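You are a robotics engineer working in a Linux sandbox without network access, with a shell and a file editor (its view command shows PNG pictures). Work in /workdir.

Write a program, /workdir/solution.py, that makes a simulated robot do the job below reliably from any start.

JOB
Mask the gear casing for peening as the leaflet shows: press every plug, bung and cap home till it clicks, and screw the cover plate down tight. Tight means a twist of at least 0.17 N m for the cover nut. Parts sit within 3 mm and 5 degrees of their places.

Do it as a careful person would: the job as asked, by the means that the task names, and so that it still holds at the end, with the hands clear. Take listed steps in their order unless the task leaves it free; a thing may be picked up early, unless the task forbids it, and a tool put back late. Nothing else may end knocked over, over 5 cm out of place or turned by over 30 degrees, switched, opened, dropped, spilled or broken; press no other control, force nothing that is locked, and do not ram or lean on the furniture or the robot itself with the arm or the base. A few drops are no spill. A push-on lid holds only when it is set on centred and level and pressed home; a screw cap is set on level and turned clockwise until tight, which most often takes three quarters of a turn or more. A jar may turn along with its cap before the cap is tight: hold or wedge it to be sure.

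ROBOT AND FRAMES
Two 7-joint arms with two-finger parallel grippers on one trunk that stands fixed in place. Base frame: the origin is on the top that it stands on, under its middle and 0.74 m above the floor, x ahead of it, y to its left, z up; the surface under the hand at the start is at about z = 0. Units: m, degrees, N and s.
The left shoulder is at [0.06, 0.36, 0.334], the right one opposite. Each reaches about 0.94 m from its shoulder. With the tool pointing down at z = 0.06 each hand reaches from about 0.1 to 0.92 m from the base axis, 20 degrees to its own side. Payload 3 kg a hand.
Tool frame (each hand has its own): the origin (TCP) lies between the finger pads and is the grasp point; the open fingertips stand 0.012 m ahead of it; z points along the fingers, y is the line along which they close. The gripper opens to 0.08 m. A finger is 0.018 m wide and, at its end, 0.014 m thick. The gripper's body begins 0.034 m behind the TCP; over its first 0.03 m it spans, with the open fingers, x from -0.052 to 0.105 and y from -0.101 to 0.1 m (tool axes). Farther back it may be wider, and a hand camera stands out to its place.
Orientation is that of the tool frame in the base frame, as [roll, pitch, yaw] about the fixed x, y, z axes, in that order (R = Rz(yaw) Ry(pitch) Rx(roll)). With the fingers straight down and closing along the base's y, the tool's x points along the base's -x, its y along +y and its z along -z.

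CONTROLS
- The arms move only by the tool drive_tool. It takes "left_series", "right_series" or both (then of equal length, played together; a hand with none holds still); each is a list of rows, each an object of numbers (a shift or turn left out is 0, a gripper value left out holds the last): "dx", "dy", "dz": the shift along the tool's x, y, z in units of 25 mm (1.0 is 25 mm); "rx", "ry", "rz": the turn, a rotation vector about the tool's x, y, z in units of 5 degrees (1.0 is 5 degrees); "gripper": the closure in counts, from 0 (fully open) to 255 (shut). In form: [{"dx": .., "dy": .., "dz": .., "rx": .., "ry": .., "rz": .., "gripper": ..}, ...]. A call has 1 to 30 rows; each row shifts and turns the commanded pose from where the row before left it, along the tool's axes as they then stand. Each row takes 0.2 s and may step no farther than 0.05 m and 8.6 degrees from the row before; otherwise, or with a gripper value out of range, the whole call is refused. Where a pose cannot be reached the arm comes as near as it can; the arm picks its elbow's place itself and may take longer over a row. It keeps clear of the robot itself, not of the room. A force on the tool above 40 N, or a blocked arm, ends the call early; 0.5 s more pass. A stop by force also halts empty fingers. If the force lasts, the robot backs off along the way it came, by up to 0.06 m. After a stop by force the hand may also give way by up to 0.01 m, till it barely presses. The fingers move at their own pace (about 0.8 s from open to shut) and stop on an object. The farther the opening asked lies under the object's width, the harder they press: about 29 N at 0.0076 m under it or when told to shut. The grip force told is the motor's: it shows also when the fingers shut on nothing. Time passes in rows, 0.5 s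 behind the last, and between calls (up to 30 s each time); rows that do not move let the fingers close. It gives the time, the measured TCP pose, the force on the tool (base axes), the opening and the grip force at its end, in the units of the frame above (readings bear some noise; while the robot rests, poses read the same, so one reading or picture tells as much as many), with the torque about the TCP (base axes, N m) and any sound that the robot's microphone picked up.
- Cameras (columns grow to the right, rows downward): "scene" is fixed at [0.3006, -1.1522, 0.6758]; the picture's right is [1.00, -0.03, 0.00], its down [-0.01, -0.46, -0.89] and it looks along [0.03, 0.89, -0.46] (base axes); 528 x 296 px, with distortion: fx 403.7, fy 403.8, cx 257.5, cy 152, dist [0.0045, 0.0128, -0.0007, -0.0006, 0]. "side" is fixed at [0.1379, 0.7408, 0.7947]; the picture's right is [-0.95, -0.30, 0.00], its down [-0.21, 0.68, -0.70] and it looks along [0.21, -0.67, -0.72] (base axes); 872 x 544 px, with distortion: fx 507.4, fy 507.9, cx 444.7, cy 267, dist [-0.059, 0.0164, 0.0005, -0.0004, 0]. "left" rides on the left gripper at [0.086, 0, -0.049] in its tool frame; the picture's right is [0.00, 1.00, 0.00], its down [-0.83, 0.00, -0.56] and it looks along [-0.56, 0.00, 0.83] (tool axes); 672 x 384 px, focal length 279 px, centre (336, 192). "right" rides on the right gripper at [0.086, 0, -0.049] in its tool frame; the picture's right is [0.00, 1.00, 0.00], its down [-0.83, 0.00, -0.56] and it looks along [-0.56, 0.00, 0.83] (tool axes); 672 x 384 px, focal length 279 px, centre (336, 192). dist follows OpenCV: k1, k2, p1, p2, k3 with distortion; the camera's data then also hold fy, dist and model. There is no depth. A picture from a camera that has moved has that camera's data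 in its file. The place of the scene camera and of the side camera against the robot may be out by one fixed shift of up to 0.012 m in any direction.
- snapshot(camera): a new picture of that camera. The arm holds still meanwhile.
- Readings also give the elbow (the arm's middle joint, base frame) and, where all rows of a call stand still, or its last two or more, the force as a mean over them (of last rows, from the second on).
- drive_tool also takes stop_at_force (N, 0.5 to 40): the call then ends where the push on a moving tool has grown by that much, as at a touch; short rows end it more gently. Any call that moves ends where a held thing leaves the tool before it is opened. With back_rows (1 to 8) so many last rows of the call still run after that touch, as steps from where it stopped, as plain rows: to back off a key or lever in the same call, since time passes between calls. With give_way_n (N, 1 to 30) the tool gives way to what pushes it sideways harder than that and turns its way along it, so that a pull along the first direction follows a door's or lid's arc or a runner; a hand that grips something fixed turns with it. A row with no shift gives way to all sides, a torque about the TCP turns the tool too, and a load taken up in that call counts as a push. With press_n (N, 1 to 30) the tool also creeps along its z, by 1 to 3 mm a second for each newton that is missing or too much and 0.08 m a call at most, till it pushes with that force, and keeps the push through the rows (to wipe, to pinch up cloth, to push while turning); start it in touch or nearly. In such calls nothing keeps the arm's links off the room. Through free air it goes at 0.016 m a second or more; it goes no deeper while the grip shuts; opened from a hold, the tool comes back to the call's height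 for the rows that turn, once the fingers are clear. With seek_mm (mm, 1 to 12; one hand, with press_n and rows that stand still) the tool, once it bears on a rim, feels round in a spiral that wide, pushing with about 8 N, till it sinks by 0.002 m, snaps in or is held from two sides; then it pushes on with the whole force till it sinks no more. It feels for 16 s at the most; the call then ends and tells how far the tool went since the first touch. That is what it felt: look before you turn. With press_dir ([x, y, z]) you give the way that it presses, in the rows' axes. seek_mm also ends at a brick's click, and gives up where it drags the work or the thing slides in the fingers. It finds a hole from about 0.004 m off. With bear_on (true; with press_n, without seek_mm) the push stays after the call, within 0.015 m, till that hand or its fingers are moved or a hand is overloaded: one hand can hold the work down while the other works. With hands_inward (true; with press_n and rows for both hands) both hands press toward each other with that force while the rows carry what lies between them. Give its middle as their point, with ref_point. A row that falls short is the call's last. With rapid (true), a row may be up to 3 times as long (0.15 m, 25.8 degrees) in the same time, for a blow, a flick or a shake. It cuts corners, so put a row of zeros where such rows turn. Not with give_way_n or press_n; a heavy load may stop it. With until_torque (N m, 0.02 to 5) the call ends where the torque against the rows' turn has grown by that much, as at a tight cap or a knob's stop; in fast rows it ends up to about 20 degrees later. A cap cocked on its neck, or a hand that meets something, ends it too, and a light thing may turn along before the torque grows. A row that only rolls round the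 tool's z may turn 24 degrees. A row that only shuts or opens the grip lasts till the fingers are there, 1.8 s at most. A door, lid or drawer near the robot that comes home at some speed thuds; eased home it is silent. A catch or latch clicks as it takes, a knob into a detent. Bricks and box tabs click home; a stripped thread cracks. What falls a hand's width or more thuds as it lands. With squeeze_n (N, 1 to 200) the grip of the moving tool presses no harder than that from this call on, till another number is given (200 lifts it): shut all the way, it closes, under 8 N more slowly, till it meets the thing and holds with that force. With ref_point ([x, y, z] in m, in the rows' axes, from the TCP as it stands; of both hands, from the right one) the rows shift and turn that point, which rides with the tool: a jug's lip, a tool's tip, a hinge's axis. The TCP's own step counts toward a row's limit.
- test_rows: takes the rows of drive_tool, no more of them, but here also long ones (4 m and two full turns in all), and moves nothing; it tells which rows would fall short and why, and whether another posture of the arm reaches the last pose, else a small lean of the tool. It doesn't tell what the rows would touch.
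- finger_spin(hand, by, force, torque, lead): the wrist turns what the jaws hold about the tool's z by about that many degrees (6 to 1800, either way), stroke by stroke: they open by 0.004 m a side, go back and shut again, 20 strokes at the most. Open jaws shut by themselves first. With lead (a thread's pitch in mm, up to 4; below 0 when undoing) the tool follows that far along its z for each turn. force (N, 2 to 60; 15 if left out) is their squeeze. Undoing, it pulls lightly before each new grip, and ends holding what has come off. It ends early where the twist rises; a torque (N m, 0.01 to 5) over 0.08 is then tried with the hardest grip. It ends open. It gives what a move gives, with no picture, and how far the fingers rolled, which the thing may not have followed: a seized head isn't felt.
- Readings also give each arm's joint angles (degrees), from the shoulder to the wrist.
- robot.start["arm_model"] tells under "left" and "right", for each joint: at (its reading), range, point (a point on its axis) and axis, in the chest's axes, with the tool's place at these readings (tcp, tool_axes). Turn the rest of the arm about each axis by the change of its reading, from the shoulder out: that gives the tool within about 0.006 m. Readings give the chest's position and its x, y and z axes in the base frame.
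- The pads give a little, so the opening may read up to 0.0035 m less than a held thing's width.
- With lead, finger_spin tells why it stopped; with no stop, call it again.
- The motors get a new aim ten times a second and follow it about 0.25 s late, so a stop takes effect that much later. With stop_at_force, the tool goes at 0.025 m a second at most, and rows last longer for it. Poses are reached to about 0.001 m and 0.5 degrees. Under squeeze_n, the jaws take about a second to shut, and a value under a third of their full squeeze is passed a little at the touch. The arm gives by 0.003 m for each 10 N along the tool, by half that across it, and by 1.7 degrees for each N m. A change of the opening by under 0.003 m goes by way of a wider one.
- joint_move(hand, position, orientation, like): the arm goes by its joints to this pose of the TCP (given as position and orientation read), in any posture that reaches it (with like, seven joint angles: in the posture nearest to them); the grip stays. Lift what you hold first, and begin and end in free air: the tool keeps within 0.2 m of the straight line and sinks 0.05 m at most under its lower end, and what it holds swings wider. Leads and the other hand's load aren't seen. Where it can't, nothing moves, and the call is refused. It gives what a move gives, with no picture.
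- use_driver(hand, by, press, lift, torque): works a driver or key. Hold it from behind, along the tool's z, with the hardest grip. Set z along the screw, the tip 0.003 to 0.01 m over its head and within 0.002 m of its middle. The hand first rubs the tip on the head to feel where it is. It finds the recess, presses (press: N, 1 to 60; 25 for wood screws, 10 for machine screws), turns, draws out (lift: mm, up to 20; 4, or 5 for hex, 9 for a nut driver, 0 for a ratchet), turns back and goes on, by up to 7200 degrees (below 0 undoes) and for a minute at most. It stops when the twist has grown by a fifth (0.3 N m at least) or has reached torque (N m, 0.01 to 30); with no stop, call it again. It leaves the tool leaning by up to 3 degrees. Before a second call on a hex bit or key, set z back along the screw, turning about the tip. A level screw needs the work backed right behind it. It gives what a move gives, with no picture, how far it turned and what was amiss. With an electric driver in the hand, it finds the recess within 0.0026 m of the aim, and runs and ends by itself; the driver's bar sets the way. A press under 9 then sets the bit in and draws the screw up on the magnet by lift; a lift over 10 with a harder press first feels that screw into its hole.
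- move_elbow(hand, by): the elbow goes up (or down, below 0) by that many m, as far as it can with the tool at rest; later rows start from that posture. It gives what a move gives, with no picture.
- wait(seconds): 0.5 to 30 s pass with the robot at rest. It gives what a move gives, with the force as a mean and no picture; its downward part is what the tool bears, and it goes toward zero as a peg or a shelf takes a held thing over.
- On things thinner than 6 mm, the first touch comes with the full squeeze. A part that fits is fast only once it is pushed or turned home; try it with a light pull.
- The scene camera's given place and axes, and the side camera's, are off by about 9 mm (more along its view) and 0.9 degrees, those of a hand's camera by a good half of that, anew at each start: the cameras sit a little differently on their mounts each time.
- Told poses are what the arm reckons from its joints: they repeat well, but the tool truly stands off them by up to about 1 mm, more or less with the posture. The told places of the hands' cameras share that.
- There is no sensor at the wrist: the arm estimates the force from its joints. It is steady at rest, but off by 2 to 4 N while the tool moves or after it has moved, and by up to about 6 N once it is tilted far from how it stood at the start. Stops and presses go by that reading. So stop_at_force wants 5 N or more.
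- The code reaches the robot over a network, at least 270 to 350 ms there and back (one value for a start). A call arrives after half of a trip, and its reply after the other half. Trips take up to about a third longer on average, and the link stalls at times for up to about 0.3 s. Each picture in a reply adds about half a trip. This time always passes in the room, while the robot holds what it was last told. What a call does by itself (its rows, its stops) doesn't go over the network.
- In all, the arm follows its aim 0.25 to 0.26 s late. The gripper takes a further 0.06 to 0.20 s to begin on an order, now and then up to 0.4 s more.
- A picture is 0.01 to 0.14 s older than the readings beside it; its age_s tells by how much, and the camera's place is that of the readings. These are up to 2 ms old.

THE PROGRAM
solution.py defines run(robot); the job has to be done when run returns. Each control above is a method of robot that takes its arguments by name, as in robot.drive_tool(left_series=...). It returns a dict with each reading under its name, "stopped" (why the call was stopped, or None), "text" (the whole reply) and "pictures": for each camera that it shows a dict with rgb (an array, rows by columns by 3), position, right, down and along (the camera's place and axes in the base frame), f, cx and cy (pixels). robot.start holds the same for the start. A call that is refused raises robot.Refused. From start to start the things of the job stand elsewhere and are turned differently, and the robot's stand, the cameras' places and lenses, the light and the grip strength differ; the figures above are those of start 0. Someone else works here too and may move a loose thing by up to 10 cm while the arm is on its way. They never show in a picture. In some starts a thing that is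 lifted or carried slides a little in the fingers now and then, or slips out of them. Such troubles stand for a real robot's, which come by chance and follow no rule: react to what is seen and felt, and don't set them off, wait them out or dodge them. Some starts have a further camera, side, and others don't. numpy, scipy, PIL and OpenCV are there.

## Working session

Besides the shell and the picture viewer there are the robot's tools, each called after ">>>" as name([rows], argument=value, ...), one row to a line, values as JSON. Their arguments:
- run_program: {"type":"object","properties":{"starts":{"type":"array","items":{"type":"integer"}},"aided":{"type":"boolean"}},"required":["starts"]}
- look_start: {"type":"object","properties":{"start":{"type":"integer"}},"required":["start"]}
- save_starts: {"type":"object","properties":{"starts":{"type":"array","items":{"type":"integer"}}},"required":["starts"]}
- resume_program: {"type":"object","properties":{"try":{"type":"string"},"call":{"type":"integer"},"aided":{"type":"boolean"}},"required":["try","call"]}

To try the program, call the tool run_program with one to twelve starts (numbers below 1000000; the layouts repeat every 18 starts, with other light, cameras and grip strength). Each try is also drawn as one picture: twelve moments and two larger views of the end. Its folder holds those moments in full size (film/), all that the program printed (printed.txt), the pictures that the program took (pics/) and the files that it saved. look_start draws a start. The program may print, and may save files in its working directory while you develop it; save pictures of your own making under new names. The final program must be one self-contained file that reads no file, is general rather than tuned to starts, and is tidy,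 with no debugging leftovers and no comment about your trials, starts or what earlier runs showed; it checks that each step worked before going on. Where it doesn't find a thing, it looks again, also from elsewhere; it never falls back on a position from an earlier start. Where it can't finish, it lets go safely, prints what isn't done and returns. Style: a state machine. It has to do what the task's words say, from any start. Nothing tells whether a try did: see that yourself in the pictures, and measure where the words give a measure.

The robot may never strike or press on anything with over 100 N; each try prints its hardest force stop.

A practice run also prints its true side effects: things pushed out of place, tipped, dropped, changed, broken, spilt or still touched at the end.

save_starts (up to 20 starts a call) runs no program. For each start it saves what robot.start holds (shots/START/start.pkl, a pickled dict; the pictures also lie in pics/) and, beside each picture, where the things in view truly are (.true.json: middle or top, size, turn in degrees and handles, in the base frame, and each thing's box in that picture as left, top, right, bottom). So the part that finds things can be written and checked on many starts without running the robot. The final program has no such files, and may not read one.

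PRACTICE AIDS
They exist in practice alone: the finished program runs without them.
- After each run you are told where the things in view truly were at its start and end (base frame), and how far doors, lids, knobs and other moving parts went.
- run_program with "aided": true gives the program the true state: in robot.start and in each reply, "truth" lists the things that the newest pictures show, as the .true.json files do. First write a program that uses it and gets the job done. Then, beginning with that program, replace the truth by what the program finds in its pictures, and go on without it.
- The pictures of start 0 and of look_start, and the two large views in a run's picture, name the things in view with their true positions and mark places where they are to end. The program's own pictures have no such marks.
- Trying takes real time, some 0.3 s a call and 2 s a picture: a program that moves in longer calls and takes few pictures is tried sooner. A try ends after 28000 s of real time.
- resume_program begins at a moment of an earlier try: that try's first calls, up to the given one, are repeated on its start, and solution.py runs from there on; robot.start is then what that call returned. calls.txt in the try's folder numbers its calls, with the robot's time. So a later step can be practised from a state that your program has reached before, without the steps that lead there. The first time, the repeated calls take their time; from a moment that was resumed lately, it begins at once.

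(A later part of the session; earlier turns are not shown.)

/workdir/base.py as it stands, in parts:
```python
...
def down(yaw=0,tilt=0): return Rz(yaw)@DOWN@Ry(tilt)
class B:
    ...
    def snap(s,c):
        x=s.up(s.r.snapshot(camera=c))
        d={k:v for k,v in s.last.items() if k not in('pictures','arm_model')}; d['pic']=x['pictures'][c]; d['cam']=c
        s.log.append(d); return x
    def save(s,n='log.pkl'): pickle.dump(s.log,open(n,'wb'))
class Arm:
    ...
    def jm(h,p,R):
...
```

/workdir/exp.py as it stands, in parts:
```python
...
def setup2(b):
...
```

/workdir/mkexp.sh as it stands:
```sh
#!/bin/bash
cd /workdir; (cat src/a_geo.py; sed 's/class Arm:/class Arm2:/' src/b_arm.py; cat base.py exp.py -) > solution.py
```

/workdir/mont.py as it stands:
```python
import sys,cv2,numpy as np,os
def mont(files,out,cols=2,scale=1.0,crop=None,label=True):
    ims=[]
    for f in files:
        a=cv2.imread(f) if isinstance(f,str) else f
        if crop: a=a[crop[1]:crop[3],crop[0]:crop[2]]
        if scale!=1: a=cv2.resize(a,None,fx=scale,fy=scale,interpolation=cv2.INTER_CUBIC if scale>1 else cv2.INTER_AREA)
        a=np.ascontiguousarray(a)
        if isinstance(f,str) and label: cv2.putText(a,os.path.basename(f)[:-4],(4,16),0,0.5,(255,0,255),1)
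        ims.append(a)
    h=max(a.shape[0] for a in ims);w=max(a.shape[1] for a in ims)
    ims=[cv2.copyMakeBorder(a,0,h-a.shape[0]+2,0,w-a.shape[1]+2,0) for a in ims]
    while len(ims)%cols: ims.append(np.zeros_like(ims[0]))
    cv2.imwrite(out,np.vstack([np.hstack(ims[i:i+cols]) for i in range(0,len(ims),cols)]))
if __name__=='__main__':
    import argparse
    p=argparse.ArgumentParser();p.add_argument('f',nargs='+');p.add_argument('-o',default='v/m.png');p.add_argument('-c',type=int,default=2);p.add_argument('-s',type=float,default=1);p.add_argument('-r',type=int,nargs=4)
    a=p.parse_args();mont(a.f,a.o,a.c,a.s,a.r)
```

>>> resume_program(try="008_start0", call=88, aided=true)

```text
start 0: the program ran to its end; ended at 331 s after 91 calls; force stops 2, the hardest at 40 N; side effects: none; picture: runs/009_start0/film.png
truly, at the start (base frame, m): cover plate middle [0.292, -0.215, 0.009], turned 0.0 degrees; small plug middle [0.268, 0.404, 0.017], turned -66.0 degrees; small plug middle [0.515, 0.31, 0.017], turned -19.0 degrees; small plug middle [0.24, 0.361, 0.017], turned -151.0 degrees; small plug middle [0.441, 0.446, 0.017], turned -55.0 degrees; small plug middle [0.232, 0.203, 0.027], turned -162.0 degrees; small plug middle [0.201, 0.272, 0.017], turned -108.0 degrees; wide plug middle [0.388, 0.484, 0.017], turned 171.0 degrees; wide plug middle [0.394, 0.455, 0.013], turned 74.0 degrees; large bung middle [0.191, 0.071, 0.017], turned -43.0 degrees; small bung middle [0.502, -0.188, 0.017], turned -125.0 degrees; stud cap middle [0.179, -0.321, 0.011], turned -56.0 degrees; stud cap middle [0.337, -0.414, 0.011], turned -68.0 degrees; stud cap middle [0.477, -0.073, 0.011], turned 33.0 degrees; stud cap middle [0.247,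 -0.417, 0.011], turned -49.0 degrees; cover nut middle [0.161, -0.149, 0.008], turned -14.0 degrees
truly, at the end (base frame, m): cover plate middle [0.341, -0.024, 0.067], turned -91.0 degrees; small plug middle [0.268, 0.404, 0.017], turned -66.0 degrees; small plug middle [0.515, 0.31, 0.017], turned -19.0 degrees; small plug middle [0.24, 0.361, 0.017], turned -151.0 degrees; small plug middle [0.441, 0.446, 0.017], turned -55.0 degrees; small plug middle [0.232, 0.203, 0.027], turned -162.0 degrees; small plug middle [0.201, 0.272, 0.017], turned -108.0 degrees; wide plug middle [0.388, 0.484, 0.017], turned 171.0 degrees; wide plug middle [0.394, 0.455, 0.013], turned 74.0 degrees; large bung middle [0.191, 0.071, 0.017], turned -43.0 degrees; small bung middle [0.502, -0.188, 0.017], turned -125.0 degrees; stud cap middle [0.179, -0.321, 0.011], turned -56.0 degrees; stud cap middle [0.337, -0.414, 0.011], turned -68.0 degrees; stud cap middle [0.477, -0.073, 0.011], turned 33.0 degrees; stud cap middle [0.247, -0.417, 0.011], turned -49.0 degrees; cover nut middle [0.374, -0.024, 0.079], turned -157.0 degrees
open [-0.08, -0.08, -0.07] y 37.2 32.4 0.0 [-150.0]
shut [0.12, 0.12, 0.22] y 37.3 24.2 29.0 [-150.0]
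['stopped in row 2 (left hand): the torque grew by the amount asked; the commanded pose is n']
turned 0.2 [0.19, 0.18, 0.26] y 37.1 24.0 29.0 [-150.0]
open [0.08, 0.07, 0.08] y 37.1 32.2 0.0 [-150.0]
shut [-0.05, 0.03, 0.03] y 57.0 24.2 28.9 [-150.0]
['stopped in row 8 (left hand): the torque grew by the amount asked; the commanded pose is n']
turned 0.3 [-0.05, 0.15, 0.14] y 44.6 23.8 28.5 [-150.0]
open [0.13, 0.14, 0.14] y 44.6 31.7 0.0 [-150.0]
shut [-0.07, -0.06, -0.09] y 64.7 24.2 28.6 [-150.0]
turned 0.4 [0.07, 0.05, 0.15] y 24.8 24.2 29.4 [-154.0]
open [0.14, 0.12, 0.1] y 24.8 32.4 0.1 [-154.0]
shut [-0.12, -0.15, 0.0] y 44.5 24.0 28.8 [-154.0]
turned 0.6 [0.2, 0.15, 0.11] y 4.9 24.0 29.2 [-156.0]
open [-0.04, -0.05, -0.04] y 4.9 31.9 0.2 [-156.0]
shut [-0.13, -0.05, 0.04] y 24.8 24.2 29.2 [-156.0]
turned 1.0 [-0.05, -0.18, 0.0] y -15.3 24.0 29.1 [-156.0]
open [0.09, 0.1, 0.09] y -15.3 31.9 0.0 [-156.0]
['t: 324.8', 'stops so far: 2, the hardest at 40 N', 'fingers rolled: 90.0', 'strokes: 2']
spin [0.01, -0.01, 0.0] y -85.3 37.9 0.0 [-157.0]
```

```bash
cd /workdir
./mkexp.sh <<'E'
def run(robot):
    b=B(robot); setup2(b)
    import builtins; builtins.print=lambda *a,**k:None
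    def v(h,p,R):
        if b.jm(h,p,R): b.snap(h)
    b.jm('left',[0.40,0.50,0.30],down(0,34)); v('right',[0.40,-0.42,0.30],down(0,34)); b.snap('left')
    v('right',[0.42,-0.05,0.28],down(0,30))
    v('right',[0.33,-0.15,0.26],down(0,45))
    v('right',[0.42,-0.2,0.28],down(0,5))
    b.jm('right',[0.35,-0.5,0.30],down(0,0))
    v('left',[0.42,0.2,0.28],down(0,30))
    v('left',[0.33,0.2,0.26],down(0,45))
    v('left',[0.42,0.35,0.28],down(0,5))
    b.save()
E
```

```text
(no output)
```

>>> run_program(starts=[0,2,3,5,6,8,13,17])

```text
start 0: the program ran to its end; ended at 22 s after 17 calls; force stops 0; side effects: none; picture: runs/010_start0/film.png
truly, at the start (base frame, m): cover plate middle [0.292, -0.215, 0.009], turned 0.0 degrees; small plug middle [0.268, 0.404, 0.017], turned -66.0 degrees; small plug middle [0.515, 0.31, 0.017], turned -19.0 degrees; small plug middle [0.24, 0.361, 0.017], turned -151.0 degrees; small plug middle [0.441, 0.446, 0.017], turned -55.0 degrees; small plug middle [0.232, 0.203, 0.027], turned -162.0 degrees; small plug middle [0.201, 0.272, 0.017], turned -108.0 degrees; wide plug middle [0.388, 0.484, 0.017], turned 171.0 degrees; wide plug middle [0.394, 0.455, 0.013], turned 74.0 degrees; large bung middle [0.191, 0.071, 0.017], turned -43.0 degrees; small bung middle [0.502, -0.188, 0.017], turned -125.0 degrees; stud cap middle [0.179, -0.321, 0.011], turned -56.0 degrees; stud cap middle [0.337, -0.414, 0.011], turned -68.0 degrees; stud cap middle [0.477, -0.073, 0.011], turned 33.0 degrees; stud cap middle [0.247, -0.417, 0.011], turned -49.0 degrees; cover nut middle [0.161, -0.149, 0.008], turned -14.0 degrees
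truly, at the end (base frame, m): cover plate middle [0.292, -0.215, 0.009], turned 0.0 degrees; small plug middle [0.268, 0.404, 0.017], turned -66.0 degrees; small plug middle [0.515, 0.31, 0.017], turned -19.0 degrees; small plug middle [0.24, 0.361, 0.017], turned -151.0 degrees; small plug middle [0.441, 0.446, 0.017], turned -55.0 degrees; small plug middle [0.232, 0.203, 0.027], turned -162.0 degrees; small plug middle [0.201, 0.272, 0.017], turned -108.0 degrees; wide plug middle [0.388, 0.484, 0.017], turned 171.0 degrees; wide plug middle [0.394, 0.455, 0.013], turned 74.0 degrees; large bung middle [0.191, 0.071, 0.017], turned -43.0 degrees; small bung middle [0.502, -0.188, 0.017], turned -125.0 degrees; stud cap middle [0.179, -0.321, 0.011], turned -56.0 degrees; stud cap middle [0.337, -0.414, 0.011], turned -68.0 degrees; stud cap middle [0.477, -0.073, 0.011], turned 33.0 degrees; stud cap middle [0.247, -0.417, 0.011], turned -49.0 degrees; cover nut middle [0.161, -0.149, 0.008], turned -14.0 degrees

start 2: the program ran to its end; ended at 22 s after 17 calls; force stops 0; side effects: none; picture: runs/010_start2/film.png
truly, at the start (base frame, m): cover plate middle [0.32, -0.065, 0.009], turned -84.0 degrees; small plug middle [0.456, 0.556, 0.029], turned -102.0 degrees; small plug middle [0.429, 0.486, 0.029], turned -77.0 degrees; small plug middle [0.297, 0.455, 0.017], turned -158.0 degrees; small plug middle [0.336, 0.653, 0.008], turned -176.0 degrees; small plug middle [0.414, 0.624, 0.029], turned -12.0 degrees; small plug middle [0.468, 0.599, 0.017], turned 134.0 degrees; wide plug middle [0.474, 0.377, 0.011], turned -133.0 degrees; wide plug middle [0.385, 0.663, 0.017], turned 41.0 degrees; large bung middle [0.46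, -0.027, 0.021], turned 178.0 degrees; small bung middle [0.46, -0.144, 0.021], turned 73.0 degrees; stud cap middle [0.482, 0.183, 0.011], turned -41.0 degrees; stud cap middle [0.192, -0.027, 0.011], turned 54.0 degrees; stud cap middle [0.211, -0.212, 0.011], turned 39.0 degrees; stud cap middle [0.38, -0.013, 0.015], turned -148.0 degrees; cover nut middle [0.083, 0.115, 0.008], turned 28.0 degrees
truly, at the end (base frame, m): cover plate middle [0.32, -0.065, 0.009], turned -84.0 degrees; small plug middle [0.456, 0.556, 0.029], turned -102.0 degrees; small plug middle [0.429, 0.486, 0.029], turned -77.0 degrees; small plug middle [0.297, 0.455, 0.017], turned -158.0 degrees; small plug middle [0.336, 0.653, 0.008], turned -176.0 degrees; small plug middle [0.414, 0.624, 0.029], turned -12.0 degrees; small plug middle [0.468, 0.599, 0.017], turned 134.0 degrees; wide plug middle [0.474, 0.377, 0.011], turned -133.0 degrees; wide plug middle [0.385, 0.663, 0.017], turned 41.0 degrees; large bung middle [0.46, -0.027, 0.021], turned 178.0 degrees; small bung middle [0.46, -0.144, 0.021], turned 73.0 degrees; stud cap middle [0.482, 0.183, 0.011], turned -41.0 degrees; stud cap middle [0.192, -0.027, 0.011], turned 54.0 degrees; stud cap middle [0.211, -0.212, 0.011], turned 39.0 degrees; stud cap middle [0.38, -0.013, 0.015], turned -148.0 degrees; cover nut middle [0.083, 0.115, 0.008], turned 28.0 degrees

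start 3: the program ran to its end; ended at 24 s after 17 calls; force stops 0; side effects: none; picture: runs/010_start3/film.png
truly, at the start (base frame, m): cover plate middle [0.242, -0.143, 0.009], turned 131.0 degrees; small plug middle [0.187, 0.179, 0.027], turned 84.0 degrees; small plug middle [0.203, 0.464, 0.017], turned -131.0 degrees; small plug middle [0.157, 0.1, 0.017], turned 15.0 degrees; small plug middle [0.464, 0.39, 0.017], turned 135.0 degrees; small plug middle [0.411, 0.429, 0.017], turned -11.0 degrees; small plug middle [0.222, 0.297, 0.017], turned 57.0 degrees; wide plug middle [0.334, 0.348, 0.029], turned 141.0 degrees; wide plug middle [0.403, 0.479, 0.017], turned -179.0 degrees; large bung middle [0.335, -0.369, 0.017], turned 160.0 degrees; small bung middle [0.326, -0.189, 0.021], turned -90.0 degrees; stud cap middle [0.433, 0.122, 0.011], turned -176.0 degrees; stud cap middle [0.465, -0.167, 0.011], turned 44.0 degrees; stud cap middle [0.081, -0.043, 0.011], turned 115.0 degrees; stud cap middle [0.333, -0.096, 0.015], turned 25.0 degrees; cover nut middle [0.575, -0.256, 0.008], turned 7.0 degrees
truly, at the end (base frame, m): cover plate middle [0.242, -0.143, 0.009], turned 131.0 degrees; small plug middle [0.187, 0.179, 0.027], turned 84.0 degrees; small plug middle [0.203, 0.464, 0.017], turned -131.0 degrees; small plug middle [0.157, 0.1, 0.017], turned 15.0 degrees; small plug middle [0.464, 0.39, 0.017], turned 135.0 degrees; small plug middle [0.411, 0.429, 0.017], turned -11.0 degrees; small plug middle [0.222, 0.297, 0.017], turned 57.0 degrees; wide plug middle [0.334, 0.348, 0.029], turned 141.0 degrees; wide plug middle [0.403, 0.479, 0.017], turned -179.0 degrees; large bung middle [0.335, -0.369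, 0.017], turned 160.0 degrees; small bung middle [0.326, -0.189, 0.021], turned -90.0 degrees; stud cap middle [0.433, 0.122, 0.011], turned -176.0 degrees; stud cap middle [0.465, -0.167, 0.011], turned 44.0 degrees; stud cap middle [0.081, -0.043, 0.011], turned 115.0 degrees; stud cap middle [0.333, -0.096, 0.015], turned 25.0 degrees; cover nut middle [0.575, -0.256, 0.008], turned 7.0 degrees

start 5: the program ran to its end; ended at 22 s after 17 calls; force stops 0; side effects: none; picture: runs/010_start5/film.png
truly, at the start (base frame, m): cover plate middle [0.305, -0.117, 0.009], turned 1.0 degrees; small plug middle [0.44, 0.529, 0.017], turned -73.0 degrees; small plug middle [0.218, 0.268, 0.01], turned -72.0 degrees; small plug middle [0.27, 0.589, 0.017], turned 127.0 degrees; small plug middle [0.237, 0.506, 0.017], turned 18.0 degrees; small plug middle [0.202, 0.34, 0.017], turned 178.0 degrees; small plug middle [0.17, 0.263, 0.008], turned 97.0 degrees; wide plug middle [0.482, 0.497, 0.017], turned 167.0 degrees; wide plug middle [0.472, 0.351, 0.011], turned 152.0 degrees; large bung middle [0.165, 0.005, 0.017], turned 97.0 degrees; small bung middle [0.444, -0.196, 0.021], turned 91.0 degrees; stud cap middle [0.146, -0.089, 0.011], turned -103.0 degrees; stud cap middle [0.512, 0.024, 0.011], turned -79.0 degrees; stud cap middle [0.466, 0.256, 0.011], turned 19.0 degrees; stud cap middle [0.294, -0.249, 0.015], turned 26.0 degrees; cover nut middle [0.394, -0.302, 0.008], turned 69.0 degrees
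truly, at the end (base frame, m): cover plate middle [0.305, -0.117, 0.009], turned 1.0 degrees; small plug middle [0.44, 0.529, 0.017], turned -73.0 degrees; small plug middle [0.218, 0.268, 0.01], turned -72.0 degrees; small plug middle [0.27, 0.589, 0.017], turned 127.0 degrees; small plug middle [0.237, 0.506, 0.017], turned 18.0 degrees; small plug middle [0.202, 0.34, 0.017], turned 178.0 degrees; small plug middle [0.17, 0.263, 0.008], turned 97.0 degrees; wide plug middle [0.482, 0.497, 0.017], turned 167.0 degrees; wide plug middle [0.472, 0.351, 0.011], turned 152.0 degrees; large bung middle [0.165, 0.005, 0.017], turned 97.0 degrees; small bung middle [0.444, -0.196, 0.021], turned 91.0 degrees; stud cap middle [0.146, -0.089, 0.011], turned -103.0 degrees; stud cap middle [0.512, 0.024, 0.011], turned -79.0 degrees; stud cap middle [0.466, 0.256, 0.011], turned 19.0 degrees; stud cap middle [0.294, -0.249, 0.015], turned 26.0 degrees; cover nut middle [0.394, -0.302, 0.008], turned 69.0 degrees

start 6: the program ran to its end; ended at 25 s after 17 calls; force stops 0; side effects: none; picture: runs/010_start6/film.png
truly, at the start (base frame, m): cover plate middle [0.443, -0.296, 0.009], turned 12.0 degrees; small plug middle [0.202, 0.241, 0.017], turned -63.0 degrees; small plug middle [0.345, 0.258, 0.029], turned -7.0 degrees; small plug middle [0.461, 0.34, 0.017], turned -141.0 degrees; small plug middle [0.465, 0.007, 0.017], turned 145.0 degrees; small plug middle [0.271, 0.292, 0.029], turned -113.0 degrees; small plug middle [0.487, 0.088, 0.017], turned 83.0 degrees; wide plug middle [0.404, 0.27, 0.029], turned 41.0 degrees; wide plug middle [0.413, 0.143, 0.017], turned 30.0 degrees; large bung middle [0.498, -0.198, 0.017],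 turned -178.0 degrees; small bung middle [0.194, -0.33, 0.017], turned 85.0 degrees; stud cap middle [0.129, -0.196, 0.011], turned -140.0 degrees; stud cap middle [0.458, -0.417, 0.015], turned 113.0 degrees; stud cap middle [0.264, -0.422, 0.015], turned -88.0 degrees; stud cap middle [0.374, -0.212, 0.011], turned 84.0 degrees; cover nut middle [0.576, -0.268, 0.008], turned 66.0 degrees
truly, at the end (base frame, m): cover plate middle [0.443, -0.296, 0.009], turned 12.0 degrees; small plug middle [0.202, 0.241, 0.017], turned -63.0 degrees; small plug middle [0.345, 0.258, 0.029], turned -7.0 degrees; small plug middle [0.461, 0.34, 0.017], turned -141.0 degrees; small plug middle [0.465, 0.007, 0.017], turned 145.0 degrees; small plug middle [0.271, 0.292, 0.029], turned -113.0 degrees; small plug middle [0.487, 0.088, 0.017], turned 83.0 degrees; wide plug middle [0.404, 0.27, 0.029], turned 41.0 degrees; wide plug middle [0.413, 0.143, 0.017], turned 30.0 degrees; large bung middle [0.498, -0.198, 0.017], turned -178.0 degrees; small bung middle [0.194, -0.33, 0.017], turned 85.0 degrees; stud cap middle [0.129, -0.196, 0.011], turned -140.0 degrees; stud cap middle [0.458, -0.417, 0.015], turned 113.0 degrees; stud cap middle [0.264, -0.422, 0.015], turned -88.0 degrees; stud cap middle [0.374, -0.212, 0.011], turned 84.0 degrees; cover nut middle [0.576, -0.268, 0.008], turned 66.0 degrees

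start 8: the program ran to its end; ended at 21 s after 17 calls; force stops 0; side effects: none; picture: runs/010_start8/film.png
truly, at the start (base frame, m): cover plate middle [0.299, -0.302, 0.009], turned -160.0 degrees; small plug middle [0.385, 0.287, 0.029], turned 1.0 degrees; small plug middle [0.209, 0.275, 0.017], turned 88.0 degrees; small plug middle [0.508, 0.303, 0.017], turned -99.0 degrees; small plug middle [0.386, 0.245, 0.017], turned -163.0 degrees; small plug middle [0.511, 0.115, 0.017], turned -144.0 degrees; small plug middle [0.249, 0.477, 0.017], turned 104.0 degrees; wide plug middle [0.496, 0.208, 0.017], turned 126.0 degrees; wide plug middle [0.494, 0.395, 0.017], turned -167.0 degrees; large bung middle [0.392, -0.177, 0.021], turned -17.0 degrees; small bung middle [0.183, 0.061, 0.017], turned -9.0 degrees; stud cap middle [0.176, -0.119, 0.011], turned 178.0 degrees; stud cap middle [0.375, -0.409, 0.011], turned -71.0 degrees; stud cap middle [0.133, -0.246, 0.011], turned -175.0 degrees; stud cap middle [0.51, -0.139, 0.011], turned -32.0 degrees; cover nut middle [0.225, -0.315, 0.01], turned -66.0 degrees
truly, at the end (base frame, m): cover plate middle [0.299, -0.302, 0.009], turned -160.0 degrees; small plug middle [0.385, 0.287, 0.029], turned 1.0 degrees; small plug middle [0.209, 0.275, 0.017], turned 88.0 degrees; small plug middle [0.508, 0.303, 0.017], turned -99.0 degrees; small plug middle [0.386, 0.245, 0.017], turned -163.0 degrees; small plug middle [0.511, 0.115, 0.017], turned -144.0 degrees; small plug middle [0.249, 0.477, 0.017], turned 104.0 degrees; wide plug middle [0.496, 0.208, 0.017], turned 126.0 degrees; wide plug middle [0.494, 0.395, 0.017], turned -167.0 degrees; large bung middle [0.392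, -0.177, 0.021], turned -17.0 degrees; small bung middle [0.183, 0.061, 0.017], turned -9.0 degrees; stud cap middle [0.176, -0.119, 0.011], turned 178.0 degrees; stud cap middle [0.375, -0.409, 0.011], turned -71.0 degrees; stud cap middle [0.133, -0.246, 0.011], turned -175.0 degrees; stud cap middle [0.51, -0.139, 0.011], turned -32.0 degrees; cover nut middle [0.225, -0.315, 0.01], turned -66.0 degrees

start 13: the program ran to its end; ended at 23 s after 17 calls; force stops 0; side effects: none; picture: runs/010_start13/film.png
truly, at the start (base frame, m): cover plate middle [0.161, 0.126, 0.005], turned 177.0 degrees; small plug middle [0.514, 0.335, 0.017], turned -27.0 degrees; small plug middle [0.234, 0.406, 0.017], turned -82.0 degrees; small plug middle [0.485, 0.287, 0.017], turned -82.0 degrees; small plug middle [0.312, 0.586, 0.017], turned 117.0 degrees; small plug middle [0.506, 0.475, 0.017], turned 38.0 degrees; small plug middle [0.27, 0.498, 0.017], turned 124.0 degrees; wide plug middle [0.202, 0.276, 0.017], turned -61.0 degrees; wide plug middle [0.4, 0.356, 0.017], turned 28.0 degrees; large bung middle [0.498, 0.105, 0.017], turned 165.0 degrees; small bung middle [0.149, -0.066, 0.017], turned 49.0 degrees; stud cap middle [0.58, 0.0, 0.011], turned -45.0 degrees; stud cap middle [0.509, -0.233, 0.007], turned 93.0 degrees; stud cap middle [0.507, 0.015, 0.011], turned 102.0 degrees; stud cap middle [0.344, -0.13, 0.015], turned -29.0 degrees; cover nut middle [0.393, -0.328, 0.008], turned 70.0 degrees
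truly, at the end (base frame, m): cover plate middle [0.161, 0.126, 0.005], turned 177.0 degrees; small plug middle [0.514, 0.335, 0.017], turned -27.0 degrees; small plug middle [0.234, 0.406, 0.017], turned -82.0 degrees; small plug middle [0.485, 0.287, 0.017], turned -82.0 degrees; small plug middle [0.312, 0.586, 0.017], turned 117.0 degrees; small plug middle [0.506, 0.475, 0.017], turned 38.0 degrees; small plug middle [0.27, 0.498, 0.017], turned 124.0 degrees; wide plug middle [0.202, 0.276, 0.017], turned -61.0 degrees; wide plug middle [0.4, 0.356, 0.017], turned 28.0 degrees; large bung middle [0.498, 0.105, 0.017], turned 165.0 degrees; small bung middle [0.149, -0.066, 0.017], turned 49.0 degrees; stud cap middle [0.58, 0.0, 0.011], turned -45.0 degrees; stud cap middle [0.509, -0.233, 0.007], turned 93.0 degrees; stud cap middle [0.507, 0.015, 0.011], turned 102.0 degrees; stud cap middle [0.344, -0.13, 0.015], turned -29.0 degrees; cover nut middle [0.393, -0.328, 0.008], turned 70.0 degrees

start 17: the program ran to its end; ended at 21 s after 17 calls; force stops 0; side effects: none; picture: runs/010_start17/film.png
truly, at the start (base frame, m): cover plate middle [0.505, -0.528, 0.005], turned -59.0 degrees; small plug middle [0.212, 0.006, 0.008], turned -102.0 degrees; small plug middle [0.506, 0.006, 0.017], turned 4.0 degrees; small plug middle [0.319, 0.368, 0.017], turned -21.0 degrees; small plug middle [0.481, 0.218, 0.017], turned -156.0 degrees; small plug middle [0.24, 0.206, 0.017], turned -179.0 degrees; small plug middle [0.23, 0.239, 0.017], turned -64.0 degrees; wide plug middle [0.358, 0.163, 0.017], turned -151.0 degrees; wide plug middle [0.331, 0.328, 0.029], turned 88.0 degrees; large bung middle [0.274, -0.343, 0.021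], turned -66.0 degrees; small bung middle [0.57, -0.356, 0.017], turned 146.0 degrees; stud cap middle [0.212, -0.493, 0.011], turned 119.0 degrees; stud cap middle [0.483, -0.158, 0.011], turned 71.0 degrees; stud cap middle [0.147, -0.201, 0.011], turned -78.0 degrees; stud cap middle [0.33, -0.281, 0.015], turned -4.0 degrees; cover nut middle [0.306, -0.215, 0.008], turned 103.0 degrees
truly, at the end (base frame, m): cover plate middle [0.505, -0.528, 0.005], turned -59.0 degrees; small plug middle [0.212, 0.006, 0.008], turned -102.0 degrees; small plug middle [0.506, 0.006, 0.017], turned 4.0 degrees; small plug middle [0.319, 0.368, 0.017], turned -21.0 degrees; small plug middle [0.481, 0.218, 0.017], turned -156.0 degrees; small plug middle [0.24, 0.206, 0.017], turned -179.0 degrees; small plug middle [0.23, 0.239, 0.017], turned -64.0 degrees; wide plug middle [0.358, 0.163, 0.017], turned -151.0 degrees; wide plug middle [0.331, 0.328, 0.029], turned 88.0 degrees; large bung middle [0.274, -0.343, 0.021], turned -66.0 degrees; small bung middle [0.57, -0.356, 0.017], turned 146.0 degrees; stud cap middle [0.212, -0.493, 0.011], turned 119.0 degrees; stud cap middle [0.483, -0.158, 0.011], turned 71.0 degrees; stud cap middle [0.147, -0.201, 0.011], turned -78.0 degrees; stud cap middle [0.33, -0.281, 0.015], turned -4.0 degrees; cover nut middle [0.306, -0.215, 0.008], turned 103.0 degrees
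```

```bash
cd /workdir; ls; cat src/a_geo.py; cat src/b_arm.py
```

```text
all.txt
ba.npy
ba.py
base.py
exp.py
mkexp.sh
mont.py
pics
runs
shots
show.py
solution.py
src
start0
t_arm.py
tri.py
v
"""Masks a gear casing for peening, in the order of the leaflet.

The two hand cameras find the casing, the parts and what stands around them.
A planner picks hand, grip and posture for each part; a state machine then
fetches it, sets it on, drives it home and checks the result.

Lengths are in metres and angles in degrees, in the robot's base frame.
"""
from dataclasses import dataclass, field

import cv2
import numpy as np
from scipy.ndimage import map_coordinates
from scipy.optimize import least_squares
from scipy.spatial import cKDTree
from scipy.spatial.transform import Rotation

# --------------------------------------------------------------- geometry

MM = 0.001
UP = np.array([0.0, 0.0, 1.0])
HANDS = ("left", "right")
TOOL_DOWN = np.diag([-1.0, 1.0, -1.0])


def turn(axis, degrees):
    """Rotation matrices about x, y or z (axis 0, 1, 2), for one angle or many."""
    angle = np.radians(np.asarray(degrees, float))
    i, j = (axis + 1) % 3, (axis + 2) % 3
    rot = np.zeros(angle.shape + (3, 3))
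    rot[..., axis, axis] = 1
    rot[..., i, i] = rot[..., j, j] = np.cos(angle)
    rot[..., j, i] = np.sin(angle)
    rot[..., i, j] = -np.sin(angle)
    return rot


def from_rotvec(vector):
    return cv2.Rodrigues(np.asarray(vector, float))[0]


def to_rotvec(rot):
    return Rotation.from_matrix(rot).as_rotvec()


def unit(vector):
    return vector / np.linalg.norm(vector, axis=-1, keepdims=True)


def angle_between(a, b):
    return float(np.degrees(np.arccos(np.clip(unit(a) @ unit(b), -1, 1))))


def wrap(degrees):
    return (degrees + 180) % 360 - 180


def heading(vector):
    return float(np.degrees(np.arctan2(vector[1], vector[0])))


def across(axis):
    """Two unit vectors at right angles to the axis and to each other."""
    x, y, z = axis
    first = unit(np.array([-y, x, 0.0]) if abs(z) < 0.7 else np.array([z, 0.0, -x]))
    a, b, c = first
    return first, np.array([y * c - z * b, z * a - x * c, x * b - y * a])


def pointing_down(yaw, tilt=0.0):
    """Tool axes with the fingers down; a positive tilt raises the camera."""
    return turn(2, yaw) @ TOOL_DOWN @ turn(1, tilt)


@dataclass
class Pose:
    p: np.ndarray
    R: np.ndarray

    def place(self, points):
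        return np.asarray(points) @ self.R.T + self.p

    def local(self, points):
        return (np.asarray(points) - self.p) @ self.R

    def shifted(self, shift):
        return Pose(self.p + shift, self.R)

    def then(self, other):
        return Pose(self.place(other.p), self.R @ other.R)

    def inverse(self):
        return Pose(-self.p @ self.R, self.R.T)


def flat_pose(x, y, yaw, z=0.0):
    return Pose(np.array([x, y, z], float), turn(2, yaw))


# ------------------------------------------------------------- kinematics

UPPER_ARM, FOREARM, ELBOW_OFFSET = 0.316, 0.384, 0.0825
WRIST_TO_TCP = np.array([-0.088, 0.0, 0.207])
JOINT_AXES = (2, 1, 2, 1, 2, 1, 2)
# From each joint to the next one, with the right arm stretched upright.
JOINT_STEPS = np.array([[0, 0, 0], [0, 0, 0], [0, 0, 0], [ELBOW_OFFSET, 0, UPPER_ARM],
                        [-ELBOW_OFFSET, 0, FOREARM], [0, 0, 0], WRIST_TO_TCP])
# Balls that fill the right arm: joint (from 0) that carries it, x, y, z, radius in mm.
ARM_BALLS = np.array([
    [0, 0, 0, -165, 58], [0, 0, -10, -115, 58], [0, 0, -35, -60, 60], [0, 0, -68, 0, 62],
    [1, 0, 68, 0, 62], [1, 0, 35, 60, 60], [1, 0, 10, 115, 58], [1, 0, 0, 170, 58],
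    [2, 0, 0, 220, 58], [2, 35, 28, 270, 56], [2, 82, 55, 316, 57],
    [3, 0, -55, 0, 57], [3, -45, -25, 45, 56], [3, -82, 0, 95, 58],
    [4, 0, 0, -240, 56], [4, 0, 35, -185, 46], [4, 0, 70, -130, 38], [4, 0, 82, -70, 40],
    [4, 0, 78, 0, 53], [4, 0, 35, 0, 52],
    [5, 0, 0, 0, 52], [5, -88, 0, -35, 47], [5, -88, 0, 20, 47],
    [6, 0, 0, -130, 46], [6, 0, 50, -122, 34],
    [6, 0, 0, -88, 36], [6, 0, 38, -85, 34], [6, 0, -38, -85, 34],
    [6, 0, 75, -82, 30], [6, 0, -75, -82, 30], [6, 0, 80, -55, 24], [6, 0, -80, -55, 24],
    [6, 0, 40, -55, 24], [6, 0, -40, -55, 24], [6, 0, 0, -55, 24],
    [6, 88, 0, -52, 24], [6, 60, 0, -85, 18],
    [6, 0, 22, -20, 16], [6, 0, -22, -20, 16], [6, 0, 16, 0, 13], [6, 0, -16, 0, 13]])
BALL_JOINT = ARM_BALLS[:, 0]
BALL_RADIUS = ARM_BALLS[:, 4] * MM
# Balls that fill an arm's foot, from the point under the shoulder, and the camera mast.
FOOT_BALLS = MM * np.array([
    [0, 0, 15, 74], [0, 0, 65, 68], [0, 0, 115, 62], [-80, 0, 45, 72],
    [-35, 45, 10, 50], [-35, -45, 10, 50], [-100, 40, 10, 50], [-100, -40, 10, 50]])
MAST_BALLS = MM * np.array(
    [[0, 0, 25, 54], [45, 0, 92, 30], [0, 0, 85, 42], [-50, 0, 92, 32], [-90, 0, 92, 32]]
    + [[-0.22 * (z - 100), 0, z, 26] for z in range(130, 1000, 35)])


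class Arm:
    """Forward and inverse kinematics of one arm; the left is the right one mirrored."""

    def __init__(self, hand, model, chest):
        self.side = 1.0 if hand == "left" else -1.0
        self.mirror = np.array([1.0, -self.side, 1.0])
        self.shoulder = np.array(model["point"][0]) + chest
        self.low, self.high = np.array(model["range"]).T
        self.foot = FOOT_BALLS + np.r_[self.shoulder[:2], 0, 0]

    def _frames(self, joints):
        rot = np.broadcast_to(np.eye(3), (len(joints), 3, 3))
        at = np.zeros((len(joints), 3))
        for i, axis in enumerate(JOINT_AXES):
            if i < 6:
                at = at + rot @ JOINT_STEPS[i]
                rot = rot @ turn(axis, joints[:, i])
            else:
                at = at + rot @ WRIST_TO_TCP
                rot = rot @ turn(axis, joints[:, i])
            yield at, rot

    def tool(self, joints):
        *_, (at, rot) = self._frames(np.asarray(joints, float)[None])
        return Pose(at[0] * self.mirror + self.shoulder,
                    rot[0] * np.outer(self.mirror, self.mirror))

    def balls(self, joints):
        """Centres of the arm's balls for each row of joint angles."""
        centres = [at[:, None] + (rot @ (ARM_BALLS[BALL_JOINT == i, 1:4].T * MM)).transpose(0, 2, 1)
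                   for i, (at, rot) in enumerate(self._frames(np.atleast_2d(joints)))]
        return np.concatenate(centres, axis=1) * self.mirror + self.shoulder

    def postures(self, pose, step=3.0):
        """Postures that reach the pose, by last joint and branch, and their margin to the stops.

        The margin is negative where a posture doesn't exist.
        """
        q7 = np.tile(np.arange(self.low[6] + 2, self.high[6] - 1, step), 2)
        link6 = (pose.R * np.outer(self.mirror, self.mirror)) @ turn(2, -q7)
        wrist = (pose.p - self.shoulder) * self.mirror - link6 @ WRIST_TO_TCP
        upper, fore = JOINT_STEPS[3], JOINT_STEPS[4]
        bend = ((wrist ** 2).sum(1) - upper @ upper - fore @ fore) / (
            2 * np.linalg.norm(upper) * np.linalg.norm(fore))
        q4 = angle_between(upper, fore) + np.degrees(np.arccos(np.clip(bend, -1, 1)))
        in4 = turn(1, -q4) @ upper + fore
        x, y, z = np.einsum("nij,ni->jn", link6, wrist)
        spread = in4[:, 2] / np.hypot(x, z)
        branch = np.repeat([1, -1], len(q7) // 2)
        q6 = branch * np.arccos(np.clip(spread, -1, 1)) - np.arctan2(x, z)
        q5 = wrap(np.degrees(np.arctan2(0, in4[:, 0])
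                             - np.arctan2(y, x * np.cos(q6) + z * np.sin(q6))))
        q6 = wrap(np.degrees(q6) - 70) + 70
        link3 = link6 @ turn(1, -q6) @ turn(2, -q5) @ turn(1, -q4)
        q1 = np.degrees(np.arctan2(link3[:, 1, 2], link3[:, 0, 2]))
        q2 = np.degrees(np.arccos(np.clip(link3[:, 2, 2], -1, 1)))
        q3 = np.degrees(np.arctan2(link3[:, 2, 1], -link3[:, 2, 0]))
        joints = np.vstack([np.c_[q1, q2, q3, q4, q5, q6, q7],
                            np.c_[wrap(q1 + 180), -q2, wrap(q3 + 180), q4, q5, q6, q7]])
        margin = np.minimum(joints - self.low, self.high - joints).min(1)
        margin[np.tile((abs(bend) > 1) | (abs(spread) > 1), 2)] = -1
        return joints, margin
```

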